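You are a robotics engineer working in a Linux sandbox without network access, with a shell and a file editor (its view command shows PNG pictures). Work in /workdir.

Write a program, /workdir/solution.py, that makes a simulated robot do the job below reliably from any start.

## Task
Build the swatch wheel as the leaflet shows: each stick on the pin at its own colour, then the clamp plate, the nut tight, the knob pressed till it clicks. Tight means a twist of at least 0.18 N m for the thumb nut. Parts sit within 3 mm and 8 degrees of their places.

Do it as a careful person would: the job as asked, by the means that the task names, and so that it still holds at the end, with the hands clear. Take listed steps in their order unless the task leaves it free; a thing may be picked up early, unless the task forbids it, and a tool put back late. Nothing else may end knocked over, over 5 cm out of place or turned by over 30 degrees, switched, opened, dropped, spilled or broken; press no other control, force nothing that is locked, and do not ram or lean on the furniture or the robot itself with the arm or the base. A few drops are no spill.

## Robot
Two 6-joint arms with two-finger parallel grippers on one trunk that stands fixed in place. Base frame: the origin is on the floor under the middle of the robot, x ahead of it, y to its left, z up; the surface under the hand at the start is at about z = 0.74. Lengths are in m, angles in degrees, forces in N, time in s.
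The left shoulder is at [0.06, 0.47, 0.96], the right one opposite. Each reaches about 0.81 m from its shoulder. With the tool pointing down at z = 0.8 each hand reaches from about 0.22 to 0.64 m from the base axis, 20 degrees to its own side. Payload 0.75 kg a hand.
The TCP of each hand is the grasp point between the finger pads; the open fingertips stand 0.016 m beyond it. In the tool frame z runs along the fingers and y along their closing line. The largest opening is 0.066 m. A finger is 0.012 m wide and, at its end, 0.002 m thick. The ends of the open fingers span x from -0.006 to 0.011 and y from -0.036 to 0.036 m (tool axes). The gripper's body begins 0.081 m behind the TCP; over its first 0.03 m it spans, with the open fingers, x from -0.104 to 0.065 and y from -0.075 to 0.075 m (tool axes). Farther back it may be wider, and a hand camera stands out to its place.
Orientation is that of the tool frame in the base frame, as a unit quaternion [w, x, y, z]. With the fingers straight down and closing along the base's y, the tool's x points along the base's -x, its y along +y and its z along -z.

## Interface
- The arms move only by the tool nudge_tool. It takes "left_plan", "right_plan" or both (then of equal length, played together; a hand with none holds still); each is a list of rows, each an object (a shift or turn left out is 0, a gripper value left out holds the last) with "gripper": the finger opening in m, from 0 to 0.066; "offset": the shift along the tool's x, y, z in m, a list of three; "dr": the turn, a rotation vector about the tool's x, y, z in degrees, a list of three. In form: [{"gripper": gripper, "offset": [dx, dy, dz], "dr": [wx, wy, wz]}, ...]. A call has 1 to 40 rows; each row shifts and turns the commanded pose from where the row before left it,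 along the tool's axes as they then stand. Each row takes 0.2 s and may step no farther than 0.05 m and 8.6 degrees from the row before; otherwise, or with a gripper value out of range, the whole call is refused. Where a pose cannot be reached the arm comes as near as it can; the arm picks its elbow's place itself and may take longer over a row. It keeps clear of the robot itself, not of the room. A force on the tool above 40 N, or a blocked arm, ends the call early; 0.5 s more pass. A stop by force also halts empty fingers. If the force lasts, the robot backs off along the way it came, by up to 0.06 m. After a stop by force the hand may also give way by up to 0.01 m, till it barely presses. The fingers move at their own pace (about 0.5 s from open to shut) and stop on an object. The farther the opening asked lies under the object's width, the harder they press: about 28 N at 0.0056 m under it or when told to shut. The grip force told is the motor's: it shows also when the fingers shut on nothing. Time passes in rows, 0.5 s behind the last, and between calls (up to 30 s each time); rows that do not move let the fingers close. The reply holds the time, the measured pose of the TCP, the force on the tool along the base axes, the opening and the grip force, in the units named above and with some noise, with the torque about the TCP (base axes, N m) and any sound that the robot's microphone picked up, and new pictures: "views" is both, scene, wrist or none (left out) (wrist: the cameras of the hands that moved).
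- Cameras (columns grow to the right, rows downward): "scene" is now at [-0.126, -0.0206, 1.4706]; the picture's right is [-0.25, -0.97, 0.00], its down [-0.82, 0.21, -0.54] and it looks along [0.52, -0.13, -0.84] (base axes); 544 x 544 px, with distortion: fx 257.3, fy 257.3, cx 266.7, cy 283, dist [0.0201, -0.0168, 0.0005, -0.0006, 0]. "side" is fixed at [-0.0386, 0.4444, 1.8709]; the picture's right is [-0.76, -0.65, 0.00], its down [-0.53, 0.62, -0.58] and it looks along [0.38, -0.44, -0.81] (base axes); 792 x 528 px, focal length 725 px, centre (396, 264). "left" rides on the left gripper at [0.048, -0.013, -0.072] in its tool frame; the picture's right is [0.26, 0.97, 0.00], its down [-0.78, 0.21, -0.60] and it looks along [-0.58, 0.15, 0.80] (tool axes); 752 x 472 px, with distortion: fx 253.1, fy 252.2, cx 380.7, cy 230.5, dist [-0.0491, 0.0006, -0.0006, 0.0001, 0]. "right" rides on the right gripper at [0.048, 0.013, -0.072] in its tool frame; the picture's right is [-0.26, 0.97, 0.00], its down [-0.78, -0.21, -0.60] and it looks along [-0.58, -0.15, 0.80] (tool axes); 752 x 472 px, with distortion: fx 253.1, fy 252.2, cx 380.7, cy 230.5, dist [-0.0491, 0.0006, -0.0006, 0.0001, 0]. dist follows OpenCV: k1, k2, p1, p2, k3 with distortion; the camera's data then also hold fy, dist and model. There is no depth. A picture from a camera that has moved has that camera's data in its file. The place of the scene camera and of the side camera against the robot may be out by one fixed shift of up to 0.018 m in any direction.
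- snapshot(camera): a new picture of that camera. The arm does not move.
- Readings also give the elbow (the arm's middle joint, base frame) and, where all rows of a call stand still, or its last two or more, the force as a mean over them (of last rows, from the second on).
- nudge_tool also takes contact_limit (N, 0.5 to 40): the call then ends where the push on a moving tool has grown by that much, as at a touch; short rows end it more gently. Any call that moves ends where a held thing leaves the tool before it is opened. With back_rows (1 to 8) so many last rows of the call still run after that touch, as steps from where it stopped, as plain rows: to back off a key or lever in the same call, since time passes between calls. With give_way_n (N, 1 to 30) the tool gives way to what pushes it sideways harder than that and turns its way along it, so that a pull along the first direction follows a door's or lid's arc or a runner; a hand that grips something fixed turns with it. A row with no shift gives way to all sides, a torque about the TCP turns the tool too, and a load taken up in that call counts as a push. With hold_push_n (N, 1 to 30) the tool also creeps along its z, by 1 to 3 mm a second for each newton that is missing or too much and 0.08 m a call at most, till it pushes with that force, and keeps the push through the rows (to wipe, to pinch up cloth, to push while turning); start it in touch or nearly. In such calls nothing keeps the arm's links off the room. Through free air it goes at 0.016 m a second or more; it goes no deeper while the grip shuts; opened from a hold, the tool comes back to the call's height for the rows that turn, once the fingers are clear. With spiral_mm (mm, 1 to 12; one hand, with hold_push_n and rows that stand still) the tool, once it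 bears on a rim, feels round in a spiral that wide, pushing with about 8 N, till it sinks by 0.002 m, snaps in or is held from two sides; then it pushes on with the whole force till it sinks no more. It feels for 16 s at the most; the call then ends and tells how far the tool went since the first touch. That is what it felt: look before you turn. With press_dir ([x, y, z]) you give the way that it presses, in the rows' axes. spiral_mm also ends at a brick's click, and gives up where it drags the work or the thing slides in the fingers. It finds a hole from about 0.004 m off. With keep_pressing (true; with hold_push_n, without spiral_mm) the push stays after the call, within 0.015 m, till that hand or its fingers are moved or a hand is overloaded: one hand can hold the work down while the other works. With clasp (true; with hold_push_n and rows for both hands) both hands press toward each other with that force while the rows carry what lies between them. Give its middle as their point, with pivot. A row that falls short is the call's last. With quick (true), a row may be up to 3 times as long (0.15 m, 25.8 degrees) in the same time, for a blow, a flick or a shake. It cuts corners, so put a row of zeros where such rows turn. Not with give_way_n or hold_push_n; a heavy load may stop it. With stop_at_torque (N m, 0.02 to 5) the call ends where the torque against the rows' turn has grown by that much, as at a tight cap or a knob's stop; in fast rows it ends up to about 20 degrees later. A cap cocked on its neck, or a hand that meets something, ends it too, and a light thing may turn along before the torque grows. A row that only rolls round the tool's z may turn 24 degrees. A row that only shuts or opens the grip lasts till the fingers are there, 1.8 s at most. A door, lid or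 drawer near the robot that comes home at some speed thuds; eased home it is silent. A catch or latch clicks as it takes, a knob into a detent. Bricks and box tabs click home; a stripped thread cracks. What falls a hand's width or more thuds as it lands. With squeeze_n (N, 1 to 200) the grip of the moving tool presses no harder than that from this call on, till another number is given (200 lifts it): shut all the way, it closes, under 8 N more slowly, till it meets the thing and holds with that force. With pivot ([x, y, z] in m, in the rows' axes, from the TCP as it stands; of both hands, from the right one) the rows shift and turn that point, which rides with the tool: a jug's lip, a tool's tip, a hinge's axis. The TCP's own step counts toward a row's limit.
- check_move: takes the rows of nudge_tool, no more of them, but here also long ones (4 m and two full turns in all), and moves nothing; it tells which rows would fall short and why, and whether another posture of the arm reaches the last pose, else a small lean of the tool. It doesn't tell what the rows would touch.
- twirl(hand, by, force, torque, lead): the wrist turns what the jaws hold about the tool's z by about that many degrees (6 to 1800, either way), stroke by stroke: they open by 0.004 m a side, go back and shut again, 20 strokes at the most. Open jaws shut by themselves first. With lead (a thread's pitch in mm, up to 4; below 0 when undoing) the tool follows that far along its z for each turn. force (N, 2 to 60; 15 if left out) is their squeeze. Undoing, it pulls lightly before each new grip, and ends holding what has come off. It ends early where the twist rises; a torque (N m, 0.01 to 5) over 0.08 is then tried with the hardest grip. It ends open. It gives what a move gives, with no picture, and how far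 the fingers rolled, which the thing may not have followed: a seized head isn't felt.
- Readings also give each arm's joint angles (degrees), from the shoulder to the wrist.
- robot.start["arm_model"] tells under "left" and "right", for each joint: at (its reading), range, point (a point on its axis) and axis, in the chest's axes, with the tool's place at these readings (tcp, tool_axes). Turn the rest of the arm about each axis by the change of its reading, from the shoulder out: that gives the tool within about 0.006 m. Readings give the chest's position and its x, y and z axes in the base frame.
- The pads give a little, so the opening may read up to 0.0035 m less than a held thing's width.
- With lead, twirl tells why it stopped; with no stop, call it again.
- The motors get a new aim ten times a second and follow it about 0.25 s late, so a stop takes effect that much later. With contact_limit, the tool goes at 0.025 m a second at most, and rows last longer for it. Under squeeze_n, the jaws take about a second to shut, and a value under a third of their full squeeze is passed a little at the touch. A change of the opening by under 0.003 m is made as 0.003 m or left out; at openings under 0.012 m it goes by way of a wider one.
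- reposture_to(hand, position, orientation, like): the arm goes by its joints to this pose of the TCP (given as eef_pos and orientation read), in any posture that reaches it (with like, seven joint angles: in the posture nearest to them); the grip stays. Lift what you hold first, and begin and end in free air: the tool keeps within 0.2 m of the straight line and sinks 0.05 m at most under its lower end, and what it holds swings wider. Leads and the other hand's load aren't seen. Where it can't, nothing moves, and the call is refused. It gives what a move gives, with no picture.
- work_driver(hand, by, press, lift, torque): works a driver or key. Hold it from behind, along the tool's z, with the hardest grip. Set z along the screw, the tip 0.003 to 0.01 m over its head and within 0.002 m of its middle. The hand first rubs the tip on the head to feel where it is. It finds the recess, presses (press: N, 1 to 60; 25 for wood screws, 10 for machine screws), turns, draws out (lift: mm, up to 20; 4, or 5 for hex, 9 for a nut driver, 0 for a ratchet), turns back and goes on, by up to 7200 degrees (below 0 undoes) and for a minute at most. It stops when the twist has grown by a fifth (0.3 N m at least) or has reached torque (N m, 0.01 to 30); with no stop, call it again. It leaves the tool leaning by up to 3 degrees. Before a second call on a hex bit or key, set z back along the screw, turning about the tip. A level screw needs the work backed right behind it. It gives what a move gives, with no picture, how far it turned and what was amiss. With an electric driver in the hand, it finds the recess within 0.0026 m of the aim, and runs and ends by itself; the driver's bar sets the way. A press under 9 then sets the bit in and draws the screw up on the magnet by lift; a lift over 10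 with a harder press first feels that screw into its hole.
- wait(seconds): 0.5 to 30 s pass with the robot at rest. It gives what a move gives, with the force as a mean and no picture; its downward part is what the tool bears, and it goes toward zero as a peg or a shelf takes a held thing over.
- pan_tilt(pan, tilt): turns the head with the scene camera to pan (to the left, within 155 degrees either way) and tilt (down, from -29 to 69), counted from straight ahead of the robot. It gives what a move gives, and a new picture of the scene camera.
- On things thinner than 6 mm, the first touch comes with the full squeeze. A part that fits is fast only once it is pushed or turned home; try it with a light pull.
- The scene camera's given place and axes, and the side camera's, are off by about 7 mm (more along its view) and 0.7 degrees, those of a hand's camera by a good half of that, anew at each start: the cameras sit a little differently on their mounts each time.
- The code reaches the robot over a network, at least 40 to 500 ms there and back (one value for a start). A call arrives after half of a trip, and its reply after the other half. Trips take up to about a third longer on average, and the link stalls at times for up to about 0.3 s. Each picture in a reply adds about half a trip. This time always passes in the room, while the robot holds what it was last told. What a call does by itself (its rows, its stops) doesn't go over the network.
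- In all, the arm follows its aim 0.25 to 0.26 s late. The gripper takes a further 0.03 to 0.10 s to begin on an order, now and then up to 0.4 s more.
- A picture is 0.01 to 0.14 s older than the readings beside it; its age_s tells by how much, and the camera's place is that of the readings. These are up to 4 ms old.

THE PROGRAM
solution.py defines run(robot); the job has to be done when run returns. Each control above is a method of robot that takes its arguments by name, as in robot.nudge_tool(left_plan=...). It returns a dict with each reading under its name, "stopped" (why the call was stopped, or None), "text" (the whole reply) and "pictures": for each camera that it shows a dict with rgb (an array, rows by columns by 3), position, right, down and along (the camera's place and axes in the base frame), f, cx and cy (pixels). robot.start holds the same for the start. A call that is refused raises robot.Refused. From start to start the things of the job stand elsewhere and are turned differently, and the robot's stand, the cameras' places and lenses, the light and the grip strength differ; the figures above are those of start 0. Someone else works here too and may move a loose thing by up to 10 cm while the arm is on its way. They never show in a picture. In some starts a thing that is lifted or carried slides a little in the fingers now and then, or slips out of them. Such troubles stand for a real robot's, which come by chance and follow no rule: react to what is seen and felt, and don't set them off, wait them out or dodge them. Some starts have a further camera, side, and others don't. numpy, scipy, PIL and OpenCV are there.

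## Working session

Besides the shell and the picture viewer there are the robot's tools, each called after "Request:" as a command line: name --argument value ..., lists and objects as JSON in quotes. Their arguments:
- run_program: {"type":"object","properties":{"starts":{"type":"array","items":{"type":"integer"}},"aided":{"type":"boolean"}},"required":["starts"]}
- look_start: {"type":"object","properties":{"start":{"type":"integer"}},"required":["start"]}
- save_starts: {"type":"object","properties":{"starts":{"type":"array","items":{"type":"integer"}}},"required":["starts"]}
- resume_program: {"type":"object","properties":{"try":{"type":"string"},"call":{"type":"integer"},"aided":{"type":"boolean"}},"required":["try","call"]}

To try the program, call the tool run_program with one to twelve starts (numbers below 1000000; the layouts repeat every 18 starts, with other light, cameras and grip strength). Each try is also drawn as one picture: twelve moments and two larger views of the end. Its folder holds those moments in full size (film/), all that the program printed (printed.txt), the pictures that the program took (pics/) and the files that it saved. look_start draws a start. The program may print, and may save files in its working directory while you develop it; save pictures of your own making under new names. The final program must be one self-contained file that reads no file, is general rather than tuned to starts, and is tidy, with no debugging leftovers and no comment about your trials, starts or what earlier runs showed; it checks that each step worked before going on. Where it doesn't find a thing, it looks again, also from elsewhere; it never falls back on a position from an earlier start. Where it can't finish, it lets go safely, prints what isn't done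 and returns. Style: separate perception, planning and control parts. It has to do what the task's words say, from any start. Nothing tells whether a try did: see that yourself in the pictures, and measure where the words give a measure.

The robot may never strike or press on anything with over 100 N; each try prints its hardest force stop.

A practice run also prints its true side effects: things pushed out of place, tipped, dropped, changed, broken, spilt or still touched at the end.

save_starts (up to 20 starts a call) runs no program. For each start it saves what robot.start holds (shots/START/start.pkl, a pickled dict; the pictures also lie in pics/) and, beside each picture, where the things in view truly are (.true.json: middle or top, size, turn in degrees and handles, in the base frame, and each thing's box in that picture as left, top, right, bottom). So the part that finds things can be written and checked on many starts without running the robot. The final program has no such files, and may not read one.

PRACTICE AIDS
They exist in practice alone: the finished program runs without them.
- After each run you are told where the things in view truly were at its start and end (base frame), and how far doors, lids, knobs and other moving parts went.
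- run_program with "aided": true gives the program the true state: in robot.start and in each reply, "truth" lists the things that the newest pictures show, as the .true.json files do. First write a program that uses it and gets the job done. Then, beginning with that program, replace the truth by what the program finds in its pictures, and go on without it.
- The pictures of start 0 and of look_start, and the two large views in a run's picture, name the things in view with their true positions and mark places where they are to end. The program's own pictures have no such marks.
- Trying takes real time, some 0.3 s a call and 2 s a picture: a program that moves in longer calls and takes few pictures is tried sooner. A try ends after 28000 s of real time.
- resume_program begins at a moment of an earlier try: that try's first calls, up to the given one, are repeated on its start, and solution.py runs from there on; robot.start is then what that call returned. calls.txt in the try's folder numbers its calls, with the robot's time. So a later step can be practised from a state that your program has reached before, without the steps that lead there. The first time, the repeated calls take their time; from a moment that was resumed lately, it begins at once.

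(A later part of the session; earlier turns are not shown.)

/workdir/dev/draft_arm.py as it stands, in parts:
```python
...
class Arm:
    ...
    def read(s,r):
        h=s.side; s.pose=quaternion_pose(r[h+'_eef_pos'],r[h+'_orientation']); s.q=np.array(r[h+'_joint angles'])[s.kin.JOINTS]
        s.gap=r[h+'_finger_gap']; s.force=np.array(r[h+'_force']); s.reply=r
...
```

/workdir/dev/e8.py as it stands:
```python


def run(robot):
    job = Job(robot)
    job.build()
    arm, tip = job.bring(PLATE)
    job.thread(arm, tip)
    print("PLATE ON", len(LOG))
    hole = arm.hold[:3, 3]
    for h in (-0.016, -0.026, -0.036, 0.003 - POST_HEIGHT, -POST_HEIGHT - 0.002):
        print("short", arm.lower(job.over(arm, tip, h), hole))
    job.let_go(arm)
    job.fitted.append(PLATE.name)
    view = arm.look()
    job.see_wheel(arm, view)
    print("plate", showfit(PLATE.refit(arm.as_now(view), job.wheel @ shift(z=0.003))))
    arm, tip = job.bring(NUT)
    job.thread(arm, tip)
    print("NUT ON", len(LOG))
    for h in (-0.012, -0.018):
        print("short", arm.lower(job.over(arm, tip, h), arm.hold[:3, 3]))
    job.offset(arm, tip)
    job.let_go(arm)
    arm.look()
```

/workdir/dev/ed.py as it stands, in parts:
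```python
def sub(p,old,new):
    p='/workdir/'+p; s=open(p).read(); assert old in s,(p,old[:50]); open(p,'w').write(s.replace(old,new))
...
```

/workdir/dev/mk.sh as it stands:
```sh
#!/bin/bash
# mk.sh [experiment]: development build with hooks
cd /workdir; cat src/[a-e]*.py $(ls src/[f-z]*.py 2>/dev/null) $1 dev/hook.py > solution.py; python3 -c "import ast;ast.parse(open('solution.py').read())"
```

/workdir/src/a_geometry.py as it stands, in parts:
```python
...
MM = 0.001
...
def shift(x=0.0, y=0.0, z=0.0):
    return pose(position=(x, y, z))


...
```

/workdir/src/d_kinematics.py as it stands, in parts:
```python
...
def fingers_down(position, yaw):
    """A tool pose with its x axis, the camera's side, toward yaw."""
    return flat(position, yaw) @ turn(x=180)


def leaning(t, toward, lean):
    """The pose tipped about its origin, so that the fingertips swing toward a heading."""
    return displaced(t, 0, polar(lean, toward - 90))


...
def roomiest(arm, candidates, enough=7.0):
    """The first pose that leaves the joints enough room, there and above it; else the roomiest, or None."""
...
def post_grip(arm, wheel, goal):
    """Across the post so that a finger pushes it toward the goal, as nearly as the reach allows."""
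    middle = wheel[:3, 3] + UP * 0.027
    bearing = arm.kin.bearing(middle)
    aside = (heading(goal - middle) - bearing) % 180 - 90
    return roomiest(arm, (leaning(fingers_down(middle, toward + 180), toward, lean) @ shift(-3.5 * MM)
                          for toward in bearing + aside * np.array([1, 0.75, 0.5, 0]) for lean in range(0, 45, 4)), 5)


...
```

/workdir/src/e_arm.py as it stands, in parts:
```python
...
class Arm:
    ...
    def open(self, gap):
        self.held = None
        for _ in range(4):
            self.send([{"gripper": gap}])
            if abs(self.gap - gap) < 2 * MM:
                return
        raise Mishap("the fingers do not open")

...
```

```bash
cd /workdir && cat src/c3_stick.py src/c4_round.py; cat dev/lg.sh dev/ed.py dev/v1.py dev/w10.py
```

```text
# ---- The sticks ----------------------------------------------------------------------

def shaft_outline(eye, count=24):
    """The white shaft's sides and end, the nail's root, and the hole's rim where its wall does not show."""
    top, half, across = STICK_THICKNESS, STICK_WIDTH / 2, np.linspace(-4, 4, 8)
    end = top / 2 if eye[0] < STICK_END else top
    root = np.stack(np.broadcast_arrays(NAIL_START + 0.05 * across ** 2 * MM, across * MM, top), 1)
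    edges = [straight_edge((STICK_END, -4 * MM, end), (STICK_END, 4 * MM, end), (1, 0, 0), 8),
             level_edges(root, polar(-1, -6 * across)),
             round_edge(STICK_HOLE, top, 1, heading(eye) + np.linspace(-95, 95, 12))]
    for side in (-1, 1):
        z = top / 2 if side * eye[1] > half else top
        edges.append(straight_edge((STICK_END + MM, side * half, z), (NAIL_START - 2 * MM, side * half, z),
                                   (0, -side, 0), count))
    return joined(edges)


def stick_outline(eye):
    """The shaft and the almond of the nail."""
    x, y = np.array([(58, 8.7), (66, 8.3), (72, 6.8), (76, 5.0), (79, 3.1), (81, 1.1)]).T * MM
    almond = np.stack(np.broadcast_arrays(np.r_[x, x[::-1]], np.r_[y, -y[::-1]], STICK_THICKNESS), 1)
    return joined([shaft_outline(eye, 10), level_edges(almond, unit(np.cross(np.gradient(almond, axis=0), UP)))])


def nail_colour(view, t):
    """The name of the nail's colour, judged against the white of the shaft; None if it is hidden."""
    def median(x0, x1):
        points = apply(t, [(x, y, 4 * MM) for x in np.linspace(x0, x1, 8) for y in (-2.5 * MM, 0, 2.5 * MM)])
        seen = view.sees(points)
        return np.median(view.colours(points)[seen], 0) if seen.sum() >= 6 else None

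    nail, shaft = median(NAIL_START + 5 * MM, NAIL_TIP - 9 * MM), median(20 * MM, NAIL_START - 4 * MM)
    if nail is None or shaft is None:
        return None
    misses = norm(hue_and_light(np.array(list(COLOURS.values()))) - hue_and_light(nail / shaft * 215))
    return list(COLOURS)[misses.argmin()] if misses.min() < 0.3 else None


def stick_guesses(view, colour, near, span, count=6):
    """The likeliest poses about a place: a patch of the colour with a white strip leading away from it."""
    points, colours, seen = view.plan(near + UP * STICK_THICKNESS, span + 0.07, 1.5 * MM)
    likeness = np.exp(-(norm(hue_and_light(colours) - hue_and_light(np.array(COLOURS[colour]))) / 0.3) ** 2) * seen
    nail_middle, yaws, guesses = 65 * MM, np.arange(0, 360, 3), []
    strip = polar(np.linspace(20, 66, 12) * MM, yaws[:, None] + 180)
    for row, column in peaks_of(cv2.GaussianBlur(likeness, (0, 0), 3.0), 30, 4):
        for slide in polar(np.array([0, 3, 3, 3, 3]) * MM, np.array([0, 0, 90, 180, 270])):
            middle = points[row, column] + slide
            lines = [middle + strip + polar(aside * MM, yaws[:, None] + 90) for aside in (-9, -3, 3, 9)]
            left, left_in, right_in, right = (view.sample(view.white, view.project(line)) for line in lines)
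            ridge = np.minimum(left_in, right_in) / (np.maximum(left, right) + 20)
            score = (np.clip(ridge - 0.9, 0, 0.4) * view.sees(lines[1])).mean(1)
            yaw = yaws[score.argmax()]
            place = middle - polar(nail_middle, yaw) - UP * STICK_THICKNESS
            if norm(place - near) < span + 0.01:
                guesses.append((score.max() * likeness[row, column] ** 0.3, flat(place, yaw)))
    return [guess for score, guess in sorted(guesses, key=lambda pair: -pair[0])[:count] if score > 0.03]


class Stick:
    width, opening = STICK_WIDTH, 0.026
    solids = staticmethod(stick_solid)

    def __init__(self, colour):
        self.name = colour

    def find(self, view, near, span):
        """The stick with its hole within span of a place, or None."""
        best = None
        for guess in stick_guesses(view, self.name, near, span):
            fit = fit_outline(view, view.white, 12, shaft_outline, guess, [0.008, 0.005, 0.008, 1.5, 1.5, 6],
                              (8, 6, 4, 3, 2))
            whole = view.sees(apply(fit.pose, [(0, 0, 0), (NAIL_START + 0.01, 0, 0)])).all()
            good = whole and fit.count >= 25 and fit.support > (best.support if best else 0.6)
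            if good and nail_colour(view, fit.pose) == self.name:
                best = fit
                if best.support > 0.85:
                    break
        return best

    @staticmethod
    def refit(view, guess, doubt=(0.004, 0.001, 0.0012, 1, 1.5, 1.5)):
        """The stick near a pose that is fairly well known, against whatever background."""
        channel = view.hues * np.float32([1, 1, 1, 3])
        return fit_outline(view, channel, 0.02, stick_outline, guess, doubt, (6, 4, 3, 2, 2))


def stick_is_seated(view, wheel, stick):
    place = wheel @ seat(stick.name)
    fits = [stick.refit(view, place @ turn(z=yaw), (MM, MM, MM, 1, 1, 3)) for yaw in (0, -3.5, 3.5)]
    fit = max(fits, key=lambda fit: fit.count)
    move, rotation = difference(fit.pose, place)
    near = norm(move[:2]) < 2 * MM and abs(move[2]) < 2.5 * MM and norm(rotation) < 6.5
    return near and fit.count >= 28 and fit.support > 0.58 and nail_colour(view, fit.pose) == stick.name


# ---- The plate, the nut and the knob -------------------------------------------------

def ring_mean(image, inner, outer):
    """The mean over a ring about each cell; the radii are counted in cells."""
    radius = np.hypot(*np.mgrid[-int(outer):int(outer) + 1, -int(outer):int(outer) + 1])
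    kernel = ((radius >= inner) & (radius <= outer)).astype(np.float32)
    return cv2.filter2D(image, -1, kernel / kernel.sum(), borderType=cv2.BORDER_REPLICATE)


def bore_score(colours, radius):
    """How much each cell of a millimetre plan looks like a dark hole in an even disc, and that disc's colour."""
    light = np.log(colours.max(2) + 10)
    face = ring_mean(light, 5.5, radius - 2)
    spread = np.sqrt(np.maximum(ring_mean(light ** 2, 5.5, radius - 2) - face ** 2, 0))
    return np.minimum(face - ring_mean(light, 0, 2), 1.0) - 3 * spread, ring_mean(colours, 5.5, radius - 2)


def warmth(colours):
    return (colours[..., 0] - colours[..., 2]) / (colours[..., 0] + colours[..., 2] + 20)


class RoundPart:
    """What the three have in common. Each is sought in the level plane at its height sighted, and
    tried at each of its yaws; the fingertips may go down to its height grip_floor."""

    opening = 0.05

    @staticmethod
    def channel(view):
        return view.hues

    def find(self, view, near, span):
        """The part, standing upright within span of a place, or None."""
        points, colours, seen = view.plan(near + UP * self.sighted, span + 0.025, MM)
        score = self.score(colours) * seen * (norm((points - near)[..., :2]) < span)
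        best = None
        for row, column in peaks_of((score * (score > 0.15)).astype(np.float32), 4, 8):
            fit = self.refit(view, flat(points[row, column] - UP * self.sighted), 5 * MM, 1.5)
            level = abs(fit.pose[2, 3] - near[2]) < 0.02
            if level and fit.count >= 20 and fit.support > (best.support if best else 0.62):
                best = fit
        return best

    def refit(self, view, guess, slack=2 * MM, tilt=2.0):
        channel, doubt = self.channel(view), [slack] * 3 + [tilt, tilt, 10]
        fits = [fit_outline(view, channel, self.contrast, self.outline, guess @ turn(z=yaw), doubt, (6, 4, 3, 2, 2))
                for yaw in self.yaws]
        fit = max(fits, key=lambda fit: fit.count)
        return fit._replace(pose=fit.pose @ turn(z=-heading((inverse(guess) @ fit.pose)[:3, 0])))


class Plate(RoundPart):
    name, height, sighted, yaws = "clamp plate", PLATE_HEIGHT, PLATE_HEIGHT, (0,)
    contrast, width, grip_floor = 0.025, 2 * BOSS_RADIUS, PLATE_THICKNESS

    @staticmethod
    def solids(t):
        return [drum_solid(t, PLATE_RADIUS, PLATE_THICKNESS / 2, PLATE_THICKNESS),
                drum_solid(t, BOSS_RADIUS, 0, PLATE_HEIGHT)]

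    @staticmethod
    def score(colours):
        score, face = bore_score(colours, BOSS_RADIUS / MM)
        return score * np.clip(warmth(face) / 0.25, 0, 1)

    @staticmethod
    def outline(eye):
        return joined([round_edge(PLATE_RADIUS, PLATE_THICKNESS, 1, np.arange(0, 360, 6)),
                       round_edge(BOSS_RADIUS, PLATE_HEIGHT, 1, np.arange(0, 360, 15)),
                       round_edge(BORE, PLATE_HEIGHT, 1, np.arange(0, 360, 15))])


class Nut(RoundPart):
    name, height, sighted, yaws = "thumb nut", NUT_HEIGHT, NUT_HEIGHT, (0, 10, 20)
    contrast, width, grip_floor = 0.015, 2 * NUT_RADIUS, 0.0

    @staticmethod
    def solids(t):
        return [drum_solid(t, NUT_RADIUS + MM, 0, NUT_HEIGHT)]

    @staticmethod
    def score(colours):
        score, face = bore_score(colours, NUT_RADIUS / MM)
        return score * np.clip((0.35 - warmth(face)) / 0.1, 0, 1)

    @staticmethod
    def outline(eye):
        flats = [level_edges(polar(NUT_RADIUS, angle) + polar(np.array([-2.2, 0, 2.2]) * MM, angle + 90, NUT_HEIGHT),
                             polar(1, angle)) for angle in range(0, 360, 30)]
        return joined(flats + [round_edge(BORE, NUT_HEIGHT, 1, np.arange(0, 360, 20))])


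class Knob(RoundPart):
    name, height, sighted, yaws = "gem knob", KNOB_HEIGHT, KNOB_GIRDLE, (0, 15, 30)
    contrast, width, grip_floor = 15, 2 * KNOB_RADIUS, 6 * MM

    @staticmethod
    def solids(t):
        return [drum_solid(t, KNOB_RADIUS, 0, KNOB_HEIGHT)]

    @staticmethod
    def channel(view):
        return view.rgb[..., 0] - 1.25 * view.rgb[..., 1]

    @staticmethod
    def score(colours):
        red, green, blue = np.moveaxis(colours, -1, 0)
        magenta = ((red > 1.9 * green + 10) & (blue > 1.25 * green) & (red > 1.25 * blue)).astype(np.float32)
        return ring_mean(magenta, 0, 10) - 2 * ring_mean(magenta, 16, 20)

    @staticmethod
    def outline(eye):
        """The silhouette of the gem, but not where the stem shows under it."""
        def on_girdle(points):
            return points + (eye - points) * ((KNOB_GIRDLE - points[:, 2]) / (eye[2] - points[:, 2]))[:, None]

        angles = np.arange(0, 360, 45)
        corners = np.vstack([polar(KNOB_RADIUS, angles, KNOB_GIRDLE), polar(KNOB_TOP_RADIUS, angles, KNOB_HEIGHT)])
        flattened = on_girdle(corners)
        order = cv2.convexHull(flattened[:, :2].astype(np.float32), returnPoints=False)[:, 0]
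        edges = joined([straight_edge(0.8 * corners[a] + 0.2 * corners[b], 0.2 * corners[a] + 0.8 * corners[b],
                                      np.cross(UP, unit(flattened[b] - flattened[a])), 5)
                        for a, b in zip(order, np.roll(order, -1))])
        return edges[:, norm(on_girdle(edges[0]) - on_girdle(np.zeros((1, 3)))) > 0.8 * KNOB_STEM]


def held_pose(view, part, tool, hold):
    """A part's pose in the tool frame, sought near its last one as it may slide or tip between the pads; or None."""
    pads, best = shift(4 * MM, 0, 9 * MM), None
    for sink, slide, pitch in [(0, 0, 0)] + [(sink, slide, pitch) for pitch in (0, 8, -8, 18, -18, 30, -30)
                                             for slide in (0, 4, -4) for sink in (0, 4)][1:]:
        slipped = shift(slide * MM, 0, sink * MM) @ pads @ turn(y=pitch) @ inverse(pads)
        fit = part.refit(view, tool @ slipped @ hold)
        if best is None or fit.count > best.count + 3:
            best = fit
        if best.support > 0.72:
            break
    return inverse(tool) @ best.pose if best.count >= 14 and best.support > 0.55 else None
#!/bin/bash
# lg.sh RUN from to : compact log lines between call numbers
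awk -v a=$2 -v b=$3 '{ if (match($0,/^  \[[0-9]+/)) n=substr($0,4,RLENGTH-3)+0; if (n>=a && n<=b) print }' /workdir/runs/$1/printed.txt | sed 's/ e \[[^]]*\]//; s/ e None//; s/  */ /g; s/\[ /[/g' | cut -c1-${4:-170}
def sub(p,old,new):
    p='/workdir/'+p; s=open(p).read(); assert old in s,(p,old[:50]); open(p,'w').write(s.replace(old,new))
def cut(p,a,b,new):
    p='/workdir/'+p; s=open(p).read(); i=s.index(a); j=s.index(b,i) if b else len(s); open(p,'w').write(s[:i]+new+s[j:])
import pickle,sys,numpy as np
# v1.py RUN lo hi : true poses of sticks/parts near the wheel in each picture, in the wheel frame
L=pickle.load(open(sys.argv[1]+'/log.pkl','rb'))
lo,hi=int(sys.argv[2]),int(sys.argv[3])
last=None
for e in L:
    T=e['r'].get('truth',[])
    if not T or not lo<=e['n']<=hi: continue
    w=[t for t in T if 'wheel' in t['name']]
    if not w: continue
    w=w[0]; out=[]
    for t in T:
        d=np.array(t['centre'])-w['centre']
        if t is not w and np.hypot(*d[:2])<0.2 and 'board' not in t['name']:
            out.append('%s(r%.0f a%.0f z%.0f y%.0f t%.0f)'%(t['name'].split()[-1],np.hypot(*d[:2])*1e3,np.degrees(np.arctan2(d[1],d[0])),t['centre'][2]*1e3,t['yaw'],t['tilt']))
    s='%s y%.0f t%.0f '%(w['centre'],w['yaw'],w['tilt'])+' '.join(out)
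    if s!=last: print(e['n'],s)
    last=s
exec(open('/workdir/dev/lib.py').read())
run=sys.argv[1]; V=views(run); ims=[]
for k,(f,e) in V.src.items():
    if e['n'] in map(int,sys.argv[2:]):
        im=draw(V[k],[],None,1); cv2.putText(im,'n%d'%e['n'],(4,14),0,0.5,(255,255,0),1); ims.append(im); print(e['n'],e['gain'])
save('v/a.png',ims,2)
```

```bash
cd /workdir && python3 - <<'E'
exec(open('dev/ed.py').read())
sub('src/d_kinematics.py',"""    return roomiest(arm, (leaning(fingers_down(middle, toward + 180), toward, lean) @ shift(-3.5 * MM)
                          for toward in bearing + aside * np.array([1, 0.75, 0.5, 0]) for lean in range(0, 45, 4)), 5)""",
"""    ways = [(bearing + share * aside, lean) for share in (1, 0.75, 0.5, 0) for lean in range(0, 45, 4)]
    return roomiest(arm, (leaning(fingers_down(middle, toward + 180), toward, lean) @ shift(-3.5 * MM)
                          for toward, lean in ways + [(bearing, lean) for lean in (48, 52, 56)]), 5)""")
E
dev/mk.sh dev/e8.py; ls runs | tail -3
```

```text
012_start4
013_start0
013_start7
```

Request:
run_program --starts '[0,7]' --aided true

```text
start 0: the program crashed; ended at 592 s after 361 calls; force stops 0; side effects: none; picture: runs/014_start0/film.png
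truly, at the start (base frame, m): swatch wheel base middle [0.546, -0.109, 0.784], turned 180.0 degrees; swatch stick middle [0.495, -0.36, 0.759], turned -180.0 degrees; swatch stick middle [0.509, 0.19, 0.759], turned -180.0 degrees; swatch stick middle [0.495, -0.29, 0.759], turned -180.0 degrees; swatch stick middle [0.509, 0.12, 0.759], turned -180.0 degrees; swatch stick middle [0.495, -0.43, 0.759], turned -180.0 degrees; swatch stick middle [0.508, 0.225, 0.759], turned -180.0 degrees; swatch stick middle [0.495, -0.325, 0.759], turned -180.0 degrees; swatch stick middle [0.509, 0.085, 0.759], turned -180.0 degrees; swatch stick middle [0.495, -0.395, 0.759], turned -180.0 degrees; swatch stick middle [0.509, 0.155, 0.759], turned -180.0 degrees; clamp plate middle [0.628, 0.13, 0.756], turned -112.0 degrees; thumb nut middle [0.62, -0.334, 0.752], turned 38.0 degrees; gem knob middle [0.616, -0.514, 0.752], turned -162.0 degrees; right swatch board middle [0.545, -0.36, 0.748], turned -90.0 degrees; left swatch board middle [0.558, 0.156, 0.748], turned -90.0 degrees
truly, at the end (base frame, m): swatch wheel base middle [0.314, -0.007, 0.784], turned -175.0 degrees; swatch stick middle [0.319, -0.076, 0.786], turned -86.0 degrees; swatch stick middle [0.277, -0.066, 0.786], turned -121.0 degrees; swatch stick middle [0.25, -0.033, 0.786], turned -157.0 degrees; swatch stick middle [0.247, 0.009, 0.786], turned 167.0 degrees; swatch stick middle [0.269, 0.046, 0.786], turned 131.0 degrees; swatch stick middle [0.308, 0.062, 0.786], turned 95.0 degrees; swatch stick middle [0.35, 0.053, 0.786], turned 58.0 degrees; swatch stick middle [0.377, 0.02, 0.786], turned 23.0 degrees; swatch stick middle [0.381, -0.022, 0.786], turned -14.0 degrees; swatch stick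 middle [0.359, -0.059, 0.786], turned -49.0 degrees; clamp plate middle [0.628, 0.13, 0.756], turned -112.0 degrees; thumb nut middle [0.62, -0.334, 0.752], turned 38.0 degrees; gem knob middle [0.616, -0.514, 0.752], turned -162.0 degrees; left swatch board middle [0.558, 0.155, 0.748], turned -90.0 degrees; right swatch board middle [0.545, -0.36, 0.748], turned -90.0 degrees
ck_is_seated yellow -> False
    stick_is_seated green -> False
    stick_is_seated teal -> False
    stick_is_seated blue -> False
    stick_is_seated purple -> False
    stick_is_seated pink -> True
    stick_is_seated brown -> False
    stick_is_seated black -> True
  [352 578] l 3 [347.6 -33.9 871.5] e [ 0.1 -3.3  0.3 -0.1  0.1 -0.1] q [61 51 45 -1 81 17] F [10.4, -16.5, -1.6] g 65.7 0
  [353 579] l repost [320.2 -11.4 897. ] e None q [61 46 50  1 87 -1] F [9.2, -16.1, 0.0] g 65.7 0
  [354] picture
    find_wheel True -> [314.8   1.  796.8] tilt(-0.0 0.0) yaw -80.7 s0.72 n165
    stick_is_seated red -> False
    stick_is_seated yellow -> True
    stick_is_seated green -> False
    stick_is_seated teal -> False
    stick_is_seated blue -> False
    stick_is_seated purple -> False
    stick_is_seated brown -> True
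  [355 582] l repost [322.4   6.4 912.4] e None q [60 41 55  1 86 88] F [7.0, -10.8, -0.9] g 65.7 0
  [356] picture
    find_wheel True -> [315.5  -2.9 796.5] tilt(-0.0 -0.0) yaw -80.9 s0.72 n173
    stick_is_seated red -> True
    stick_is_seated green -> True
    stick_is_seated teal -> True
    stick_is_seated blue -> False
    stick_is_seated purple -> True
  [357 586] l repost [307.9  -9.  915.2] e None q [ 62  43  52   1  87 -89] F [-6.0, 12.4, -0.6] g 65.7 0
  [358] picture
    find_wheel True -> [319.5   2.  798.1] tilt(0.0 0.0) yaw -80.9 s0.75 n177
    stick_is_seated blue -> True
# take left clamp plate
  [359 589] l repost [597.4 159.4 878.2] e None q [30 50 47  1 67 -1] F [0.3, 0.0, 3.0] g 65.7 0
  [360 591] l 7 [610.1 153.7 819.9] e [ 0.1 -0.5  0.   0.4 -0.5 -0.1] q [30 58 42  1 64  0] F [-2.1, 1.6, 3.0] g 65.7 0
  [361] picture
Traceback (most recent call last):
  File "solution.py", line 1614, in run
    try: _run(robot)
         ~~~~^^^^^^^
  File "solution.py", line 1541, in run
    arm, tip = job.bring(PLATE)
               ~~~~~~~~~^^^^^^^
  File "solution.py", line 1422, in bring
    self.take(arm, part)
    ~~~~~~~~~^^^^^^^^^^^
  File "solution.py", line 1600, in g
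    r=f(*a,**k)
  File "solution.py", line 1362, in take
    grip = self.approach(arm, part)
  File "solution.py", line 1359, in approach
    raise Mishap(f"the {part.name} is not where it was")
<run_path>.Mishap: the clamp plate is not where it was

start 7: the program ran to its end; ended at 652 s after 408 calls; force stops 0; side effects: none; picture: runs/014_start7/film.png
truly, at the start (base frame, m): swatch wheel base middle [0.57, -0.005, 0.784], turned 98.0 degrees; swatch stick middle [0.492, -0.319, 0.759], turned 179.0 degrees; swatch stick middle [0.508, 0.241, 0.759], turned -176.0 degrees; swatch stick middle [0.493, -0.249, 0.759], turned 179.0 degrees; swatch stick middle [0.513, 0.171, 0.759], turned -176.0 degrees; swatch stick middle [0.491, -0.389, 0.759], turned 179.0 degrees; swatch stick middle [0.505, 0.276, 0.759], turned -176.0 degrees; swatch stick middle [0.493, -0.284, 0.759], turned 179.0 degrees; swatch stick middle [0.516, 0.137, 0.759], turned -176.0 degrees; swatch stick middle [0.492, -0.354, 0.759], turned 179.0 degrees; swatch stick middle [0.51, 0.206, 0.759], turned -176.0 degrees; clamp plate middle [0.615, 0.214, 0.756], turned -86.0 degrees; thumb nut middle [0.621, -0.269, 0.752], turned 138.0 degrees; gem knob middle [0.587, -0.477, 0.752], turned 93.0 degrees; left swatch board middle [0.56, 0.21, 0.748], turned -86.0 degrees; right swatch board middle [0.542, -0.32, 0.748], turned -91.0 degrees
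truly, at the end (base frame, m): swatch wheel base middle [0.305, 0.004, 0.784], turned 133.0 degrees; swatch stick middle [0.254, -0.042, 0.786], turned -138.0 degrees; swatch stick middle [0.236, -0.003, 0.786], turned -173.0 degrees; swatch stick middle [0.245, 0.039, 0.786], turned 151.0 degrees; swatch stick middle [0.277, 0.067, 0.786], turned 115.0 degrees; swatch stick middle [0.319, 0.073, 0.786], turned 79.0 degrees; swatch stick middle [0.356, 0.051, 0.786], turned 43.0 degrees; swatch stick middle [0.375, 0.012, 0.786], turned 7.0 degrees; swatch stick middle [0.366, -0.03, 0.786], turned -29.0 degrees; swatch stick middle [0.334, -0.059, 0.786], turned -66.0 degrees; swatch stick middle [0.292, -0.063, 0.786], turned -102.0 degrees; clamp plate middle [0.306, 0.004, 0.797], turned -130.0 degrees; thumb nut middle [0.305, 0.004, 0.818], turned 179.0 degrees; gem knob middle [0.587, -0.477, 0.752], turned 93.0 degrees; left swatch board middle [0.56, 0.21, 0.748], turned -86.0 degrees; right swatch board middle [0.542, -0.32, 0.748], turned -91.0 degrees
 [ 0.  -3.4  0.7  0.1  0.  -0.1] q [20 50 47 -1 79  0] F [20.5, 6.1, -1.0] g 26.0 33
  [391 628] r repost [301.9   0.2 874.1] e None q [63 37 70 -1 69  0] F [8.0, 15.8, -1.2] g 26.0 33
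  [392] picture
    held_pose thumb nut -> [-0.6 -0.1 20. ] tilt(-5.8 1.3) yaw -160.4
    find_wheel True -> [306.1  -1.5 790.7] tilt(0.0 0.0) yaw -138.0 s0.71 n105
# thread right
  [393 631] r 8 [304.9  -4.2 860.8] e [ 0.3 -0.  -0.4 -0.2  0.1  0.4] q [62 37 73  0 66  0] F [2.5, 3.2, 3.2] g 26.0 32
  [394] picture
    held_pose thumb nut -> [-0.7  0.1 20.2] tilt(-5.9 0.6) yaw -160.4
    find_wheel True -> [307.7   1.  781.1] tilt(0.0 -0.0) yaw -137.9 s0.79 n121
    offset right -> [-2.1 -2.4 13.7]
  [395 636] r 7 [307.   -1.2 850.3] e [ 0.1 -0.3  0.1  0.4 -0.2  0.1] q [63 39 72 -1 65  0] F [2.1, 2.1, 3.9] g 26.0 33
  [396 638] r 3 [306.4  -1.9 843.9] e [ 0.  -0.3 -0.   0.5 -0.4  0. ] q [63 39 72 -1 64  0] F [0.6, 1.9, 3.5] g 26.0 33
  [397 639] r 2 [306.1  -1.7 841.5] e [ 0.  -0.3  0.   0.5 -0.4 -0. ] q [63 40 73 -1 64  0] F [2.4, 3.1, 3.0] g 26.0 33
  [398] picture
    held_pose thumb nut -> [-0.5  0.3 19.8] tilt(-5.7 0.2) yaw -160.4
    find_wheel True -> [307.8   0.9 781.2] tilt(0.0 0.0) yaw -137.9 s0.79 n111
    offset right -> [-0.9 -0.2 -5.3]
NUT ON 398
  [399 641] r 3 [306.3  -1.4 838.6] e [ 0.  -0.1  0.   0.4 -0.5 -0. ] q [63 40 73 -1 63  0] F [2.6, 1.6, 4.5] g 26.0 33
  [400 642] r 2 [306.2  -1.9 833.8] e [ 0.  -0.1 -0.2  0.4 -0.3  0. ] q [63 40 73 -1 63  0] F [1.2, 2.3, 3.8] g 26.0 32
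short -0.0010302161972989277
  [401 643] r 2 [306.4  -2.  831.1] e [ 0.1 -0.  -0.1  0.4 -0.4  0. ] q [63 40 73 -1 62  0] F [3.5, 2.6, 8.7] g 26.0 33
  [402 644] r 2 [306.4  -1.9 831.1] e [ 0.1  0.2  0.   0.4 -0.7  0. ] q [63 40 73 -1 62  0] F [1.6, 1.0, 9.8] g 25.8 33
  [403 646] r 2 [306.5  -1.7 831. ] e [ 0.1  0.3  0.2  0.4 -1.   0. ] q [63 40 73 -1 62  0] F [0.3, 0.0, 15.0] g 25.8 33
short 0.0021697984924530234
  [404] picture
    held_pose thumb nut -> [-0.4  0.4 19.8] tilt(-6.0 -0.7) yaw -160.4
    find_wheel True -> [307.8   1.1 781.1] tilt(0.0 0.0) yaw -138.0 s0.79 n105
    offset right -> [ -0.6  -0.4 -15.7]
  [405 648] r 1 [306.5  -1.7 830.9] e [ 0.   0.4  0.1  0.5 -0.8  0.1] q [63 40 73 -1 62  0] F [2.1, 3.9, 0.4] g 36.9 0
  [406 650] r 5 [305.3  -2.3 863.9] e [ 0.  -2.8 -0.7  0.2 -0.  -0.5] q [63 38 71 -1 67  0] F [0.0, -1.5, -5.6] g 36.9 0
  [407 652] r 1 [305.3  -2.4 864. ] e [ 0.  -2.8 -0.8  0.2 -0.  -0.5] q [63 38 71 -1 67  0] F [0.7, 0.0, 0.2] g 66.0 0
  [408] picture
```

```bash
cd /workdir; grep -n "Trying again\|PLATE ON\|NUT ON\|^plate\|^short" runs/014_start0/printed.txt runs/014_start7/printed.txt; grep -c . runs/014_start7/printed.txt; dev/lg.sh 014_start7 340 392 150
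```

```text
runs/014_start7/printed.txt:585:PLATE ON 362
runs/014_start7/printed.txt:589:short -0.0012166683432401904
runs/014_start7/printed.txt:592:short 7.666580346121776e-05
runs/014_start7/printed.txt:595:short -0.0004201521678673936
runs/014_start7/printed.txt:599:short 0.0005852500104864822
runs/014_start7/printed.txt:603:short 0.004994718677752585
runs/014_start7/printed.txt:609:plate [303.6   2.  787.9] tilt(-0.3 -0.1) yaw -137.4 s0.64 n69
runs/014_start7/printed.txt:641:NUT ON 398
runs/014_start7/printed.txt:644:short -0.0010302161972989277
runs/014_start7/printed.txt:648:short 0.0021697984924530234
656
 [340] picture
 find_wheel True -> [302.9 1.8 783.8] tilt(-0.0 0.0) yaw -137.9 s0.90 n111
 stick_is_seated black -> True
# inspect_sticks left
 [341] picture
 find_wheel True -> [302.9 1.8 783.8] tilt(-0.0 0.0) yaw -137.9 s0.89 n109
 stick_is_seated red -> False
 stick_is_seated orange -> True
 stick_is_seated yellow -> False
 stick_is_seated green -> False
 stick_is_seated teal -> False
 stick_is_seated blue -> False
 stick_is_seated purple -> True
 stick_is_seated pink -> True
 stick_is_seated brown -> False
 stick_is_seated black -> True
 [342 556] l 3 [289.4 -56.9 871.1] q [66 51 44 3 83 -37] F [0.6, -0.2, -4.9] g 66.0 0
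 [343 558] l repost [309.5 -7.7 897. ] q [62 40 60 2 78 -2] F [7.8, -16.4, 0.2] g 66.0 0
 [344] picture
 find_wheel True -> [301.5 0.6 784. ] tilt(0.0 0.0) yaw -138.1 s0.93 n230
 stick_is_seated red -> True
 stick_is_seated yellow -> False
 stick_is_seated green -> False
 stick_is_seated teal -> True
 stick_is_seated blue -> True
 stick_is_seated brown -> True
 [345 561] l repost [309.2 6.2 897.5] q [61 37 65 2 76 87] F [7.7, -14.1, -0.7] g 66.0 0
 [346] picture
 find_wheel True -> [300. 1.4 782.8] tilt(0.0 0.0) yaw -138.3 s0.90 n220
 stick_is_seated yellow -> True
 stick_is_seated green -> True
# take left clamp plate
 [347 564] l repost [594.1 211.8 875.7] q [25 50 46 2 76 -1] F [-16.6, 7.2, -1.0] g 66.0 0
 [348 566] l 7 [606.6 204.9 815.9] q [25 58 42 2 72 -1] F [1.1, 0.2, 3.4] g 66.0 0
 [349] picture
 find clamp plate [607.8 204.2 749.4] -> [614.6 213.7 747.5] tilt(0.1 0.2) yaw 0.0 s0.93 n100
 [350 569] l 7 [613.9 213.8 794.7] q [24 61 42 3 70 -2] F [2.3, -0.1, 4.0] g 51.3 0
 [351 571] l 6 [612.7 214. 773.5] q [24 62 42 3 68 -1] F [3.3, -0.7, 2.5] g 51.3 0
 [352 572] l 1 [613.3 213.6 773. ] q [24 62 42 3 68 -2] F [12.2, -5.5, 7.9] g 19.6 33
 [353 574] l 4 [611.4 214.3 795.6] q [24 61 41 3 71 -1] F [0.5, 0.1, -6.0] g 19.6 33
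 [354] picture
 held_pose clamp plate -> [0.7 0.2 25.3] tilt(-5.6 0.1) yaw 155.0
 [355 576] l 5 [598.2 220.5 866.9] q [24 52 44 2 77 -1] F [19.8, -8.7, -2.5] g 19.6 33
 [356 578] l repost [299. 2.6 872.6] q [62 35 76 3 63 -2] F [6.6, -13.0, -2.5] g 19.6 34
 [357] picture
 held_pose clamp plate -> [0.5 0.2 26. ] tilt(-5.6 -0.3) yaw 155.0
 find_wheel True -> [302.1 2.2 784. ] tilt(0.0 0.0) yaw -137.3 s0.93 n110
# thread left
 [358 582] l 8 [301.6 3.8 860.2] q [62 35 77 3 61 -2] F [1.7, -2.3, 3.6] g 19.6 33
 [359] picture
 held_pose clamp plate -> [0.5 0.3 25.9] tilt(-5.4 0.0) yaw 155.0
 find_wheel True -> [302.8 2.8 784.2] tilt(-0.0 -0.0) yaw -137.4 s0.93 n112
 offset left -> [-0. -0.7 4.1]
 [360 585] l 3 [301.2 4.1 853.3] q [62 36 77 3 60 -2] F [1.5, -0.7, 3.3] g 19.6 33
 [361 586] l 2 [301.3 3.7 850.1] q [62 36 78 3 59 -2] F [0.5, -0.2, 3.2] g 19.6 34
 [362] picture
 held_pose clamp plate -> [0.6 0.2 25.7] tilt(-5.8 -0.1) yaw 155.0
 find_wheel True -> [302.8 2.6 784.2] tilt(-0.0 -0.0) yaw -137.3 s0.93 n111
 offset left -> [-0.5 -0.7 -5.7]
PLATE ON 362
 [363 588] l 3 [301.3 4. 841.8] q [62 37 78 3 58 -2] F [-0.4, 0.5, 3.3] g 19.6 33
 [364 589] l 2 [301.2 3.9 841.2] q [62 37 78 3 58 -2] F [1.4, -1.6, 3.5] g 19.6 33
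 [365 590] l 2 [301.1 4.1 838.6] q [62 37 78 3 58 -2] F [1.0, 0.0, 2.3] g 19.6 33
short -0.0012166683432401904
 [366 592] l 3 [301.2 3.9 833. ] q [62 37 78 3 57 -2] F [1.7, 1.1, 2.9] g 19.6 33
 [367 593] l 2 [300.9 4.5 829.9] q [62 38 79 3 57 -2] F [-0.4, 1.5, 3.3] g 19.6 33
short 7.666580346121776e-05
 [368 594] l 3 [301.2 4.5 824.2] q [62 38 79 3 56 -2] F [2.1, -1.4, 3.2] g 19.6 33
 [369 596] l 3 [301.1 4.3 819.4] q [62 39 79 3 55 -2] F [2.6, -1.1, 3.0] g 19.6 33
short -0.0004201521678673936
 [370 597] l 3 [301.4 4.4 814.2] q [62 39 79 3 55 -2] F [1.2, 0.2, 3.9] g 19.6 33
 [371 598] l 2 [301.6 4.2 814.1] q [62 39 79 3 55 -2] F [0.8, 0.9, 5.6] g 19.6 34
 [372 599] l 2 [301.6 3.9 813.4] q [62 39 79 3 54 -2] F [2.1, -2.9, 9.7] g 19.6 33
short 0.0005852500104864822
 [373 601] l 2 [301.7 3.7 813.2] q [62 39 79 3 54 -2] F [1.4, -0.3, 16.4] g 19.6 33
 [374 602] l 3 [302.1 3.5 812.9] q [62 39 79 3 54 -2] F [-0.5, 4.5, 20.1] g 19.6 33
 [375 603] l 2 [302.2 3.4 812.8] q [62 39 79 3 54 -2] F [-0.2, 4.7, 21.7] g 19.6 33
short 0.004994718677752585
 [376 604] l 1 [300.4 0.8 813.1] q [62 39 80 3 53 -2] F [-0.6, 0.9, 21.4] g 30.4 0
 [377 606] l 5 [299.3 0.6 847.1] q [62 36 78 3 58 -2] F [0.2, 0.3, -6.2] g 30.6 0
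 [378 607] l 1 [300.9 0.7 848.1] q [62 36 78 3 58 -2] F [1.2, -2.2, -5.6] g 65.6 0
 [379] picture
 find_wheel True -> [303.1 2.7 784.6] tilt(-0.0 -0.0) yaw -137.4 s0.95 n164
plate [303.6 2. 787.9] tilt(-0.3 -0.1) yaw -137.4 s0.64 n69
# take right thumb nut
 [380 609] l 3 [300.8 0.5 874.5] q [62 34 76 3 62 -2] F [0.1, -0.9, -5.6] g 65.6 0
 [381 612] l repost [351.9 459.7 900.2] q [1 -5 128 3 54 -1] F [9.0, -0.6, -1.3] g 65.6 0
 [382 614] r repost [606.1 -277.2 873.4] q [20 50 47 -1 79 0] F [-20.9, -7.5, -1.7] g 66.0 0
 [383 616] r 7 [619.5 -272.6 804.5] q [20 58 44 -1 74 0] F [-3.5, -1.9, 3.9] g 66.0 0
 [384] picture
 find thumb nut [622.3 -270.9 748. ] -> [620.9 -269.8 745.5] tilt(-0.0 0.5) yaw 0.0 s1.00 n54
 [385 619] r 7 [619.5 -270.6 783.3] q [20 60 45 -2 71 1] F [4.7, 1.1, 3.7] g 51.2 0
 [386 621] r 5 [618.3 -270.1 765.5] q [20 61 45 -2 69 1] F [-2.9, -1.2, 3.2] g 51.2 0
 [387 622] r 1 [618.2 -270. 765.3] q [20 61 45 -1 69 1] F [-9.6, -4.4, 3.7] g 26.0 33
 [388 624] r 4 [616.1 -270. 788.8] q [20 59 45 -1 72 1] F [-4.1, -1.7, -5.2] g 26.0 33
 [389] picture
 held_pose thumb nut -> [-0.8 0.2 20.2] tilt(-5.7 0.7) yaw -160.4
 [390 626] r 4 [603.5 -274.5 871.1] q [20 50 47 -1 79 0] F [20.5, 6.1, -1.0] g 26.0 33
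 [391 628] r repost [301.9 0.2 874.1] q [63 37 70 -1 69 0] F [8.0, 15.8, -1.2] g 26.0 33
 [392] picture
 held_pose thumb nut -> [-0.6 -0.1 20. ] tilt(-5.8 1.3) yaw -160.4
 find_wheel True -> [306.1 -1.5 790.7] tilt(0.0 0.0) yaw -138.0 s0.71 n105
# thread right
```

View /workdir/runs/014_start7/film.png

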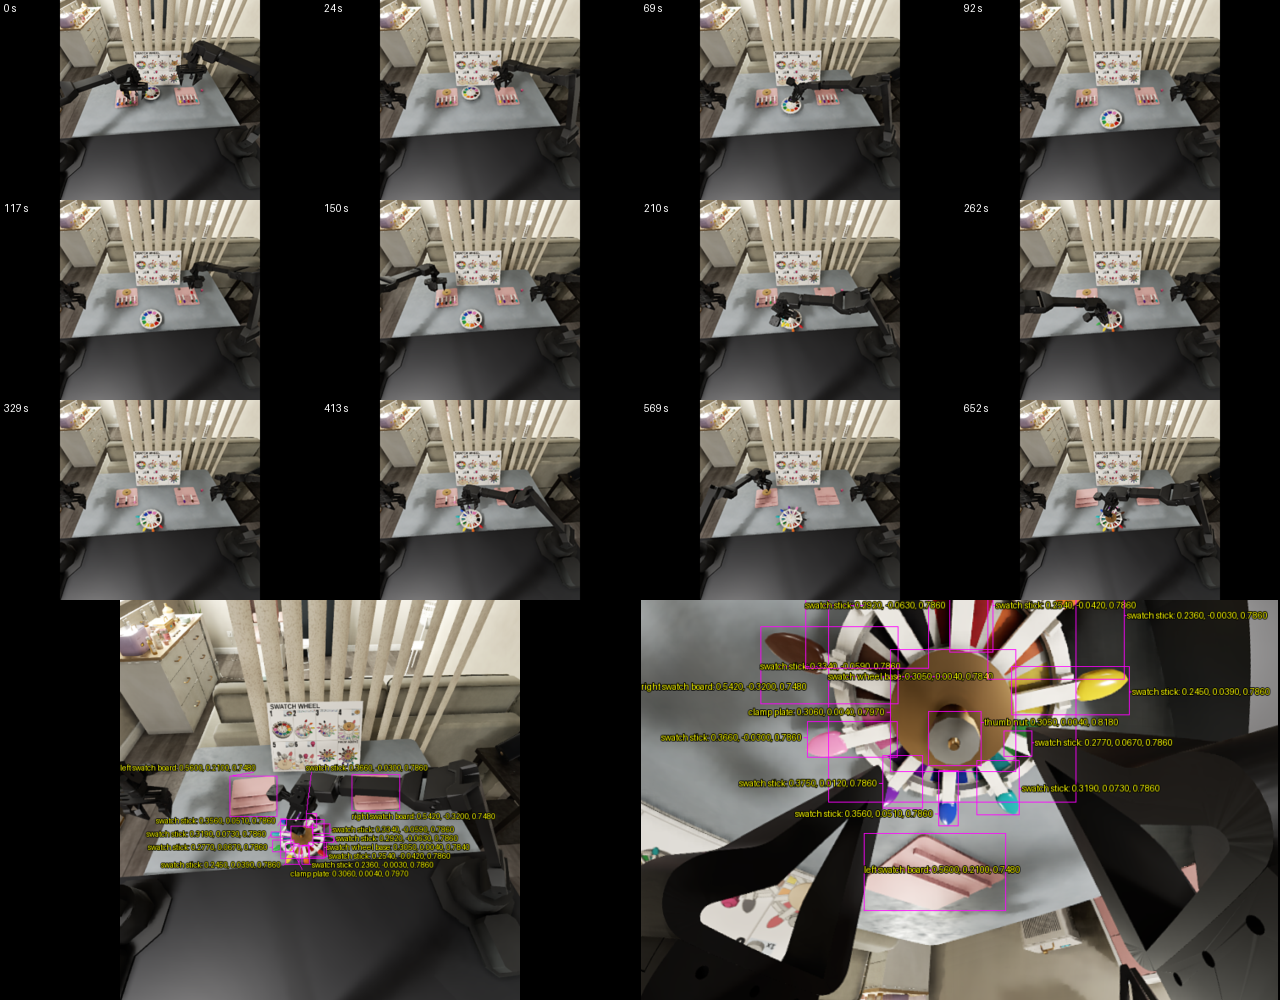

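```bash
cd /workdir && grep -n "find_wheel" runs/014_start0/printed.txt | awk 'NR%6==1' | cut -c1-120 | head -30; grep -n "clamp plate\|Trying" runs/014_start0/printed.txt | head; cat dev/lib.py; python3 dev/w10.py runs/014_start0 361 354
```

```text
14:    find_wheel False -> [ 547.3 -102.8  784.2] tilt(-0.9 -1.7) yaw -88.7 s0.98 n192
77:    find_wheel True -> [308.5  -1.6 783.4] tilt(0.1 0.0) yaw -83.7 s0.99 n297
143:    find_wheel True -> [314.2   2.6 783.8] tilt(-0.1 0.0) yaw -80.8 s0.76 n94
207:    find_wheel True -> [309.4   0.  785. ] tilt(-0.0 -0.1) yaw -84.3 s0.80 n111
284:    find_wheel True -> [309.8   0.8 795.3] tilt(-0.0 0.0) yaw -83.1 s0.74 n89
339:    find_wheel True -> [321.7  -0.7 783.7] tilt(-0.0 -0.0) yaw -80.6 s0.79 n87
418:    find_wheel True -> [316.4  -4.3 783.7] tilt(-0.0 -0.0) yaw -81.3 s0.81 n140
477:    find_wheel True -> [309.4  -2.8 784.5] tilt(0.0 -0.0) yaw -84.1 s0.89 n93
541:    find_wheel True -> [313.   -3.3 782.4] tilt(0.0 -0.0) yaw -80.5 s0.92 n112
34:    find clamp plate [485. 180. 750.] -> [614.  150.7 751.1] tilt(0.9 -0.7) yaw -0.0 s0.65 n70
575:# take left clamp plate
599:<run_path>.Mishap: the clamp plate is not where it was
import glob,json,pickle,time,sys,os
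for _f in sorted(glob.glob('/workdir/src/[a-d]*.py')): exec(compile(open(_f).read(),_f,'exec'))
np.set_printoptions(precision=4, suppress=True, linewidth=170)
def load(path):
    d=json.load(open(path[:-4]+'.json')); d['rgb']=cv2.imread(path)[:,:,::-1].copy(); return d
def shot(i): return pickle.load(open(f'/workdir/shots/{i}/start.pkl','rb'))
def tool_of(r,h): return quaternion_pose(r[h+'_eef_pos'],r[h+'_orientation'])
def draw(view,items,box=None,sc=3):
    im=np.clip(view.rgb,0,255).astype(np.uint8); im=cv2.resize(im,None,fx=sc,fy=sc,interpolation=cv2.INTER_CUBIC)
    for pts,col in items:
        for u in view.project(np.asarray(pts)): 
            if abs(u).max()<5000: cv2.circle(im,tuple(int(round(v*16)) for v in (u+0.5)*sc-0.5),int(10*sc**.5),col,-1,cv2.LINE_AA,4)
    if box is not None: im=im[max(0,box[1]*sc):box[3]*sc,max(0,box[0]*sc):box[2]*sc]
    return im
def save(name,ims,cols=1):
    H=max(i.shape[0] for i in ims);W=max(i.shape[1] for i in ims)
    ims=[cv2.copyMakeBorder(np.clip(i,0,255).astype(np.uint8),0,H-i.shape[0],0,W-i.shape[1],0) for i in ims]
    while len(ims)%cols: ims.append(np.zeros_like(ims[0]))
    cv2.imwrite(name,np.vstack([np.hstack(ims[i:i+cols]) for i in range(0,len(ims),cols)])[:,:,::-1])
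def show(t): return '%s tilt(%.1f %.1f) yaw %.1f'%(np.round(t[:3,3]*1e3,1),*np.degrees(t[:2,2]),heading(t[:3,0]))
def views(run):
    """picture file number -> (view with finger screens, log entry)"""
    L=[e for e in pickle.load(open(run+'/log.pkl','rb')) if e['name']=='snapshot']
    F=[f for f in sorted(glob.glob(run+'/pics/*.png'),key=lambda f:int(os.path.basename(f).split('_')[0])) if not os.path.basename(f).startswith('000')]
    class D(dict):
        def __missing__(s,k):
            f,e=s.src[k]; v=View(load(f),e['pose']@e['mount'],e['gain']).behind(*(apply(e['pose'],x) for x in finger_solids(e['gap']))); v.e=e; s[k]=v; return v
    d=D(); d.src={int(os.path.basename(f).split('_')[0]):(f,e) for f,e in zip(F,L)}; return d
354 [0.9186 0.8903 0.8775]
361 [0.9186 0.8903 0.8775]
```

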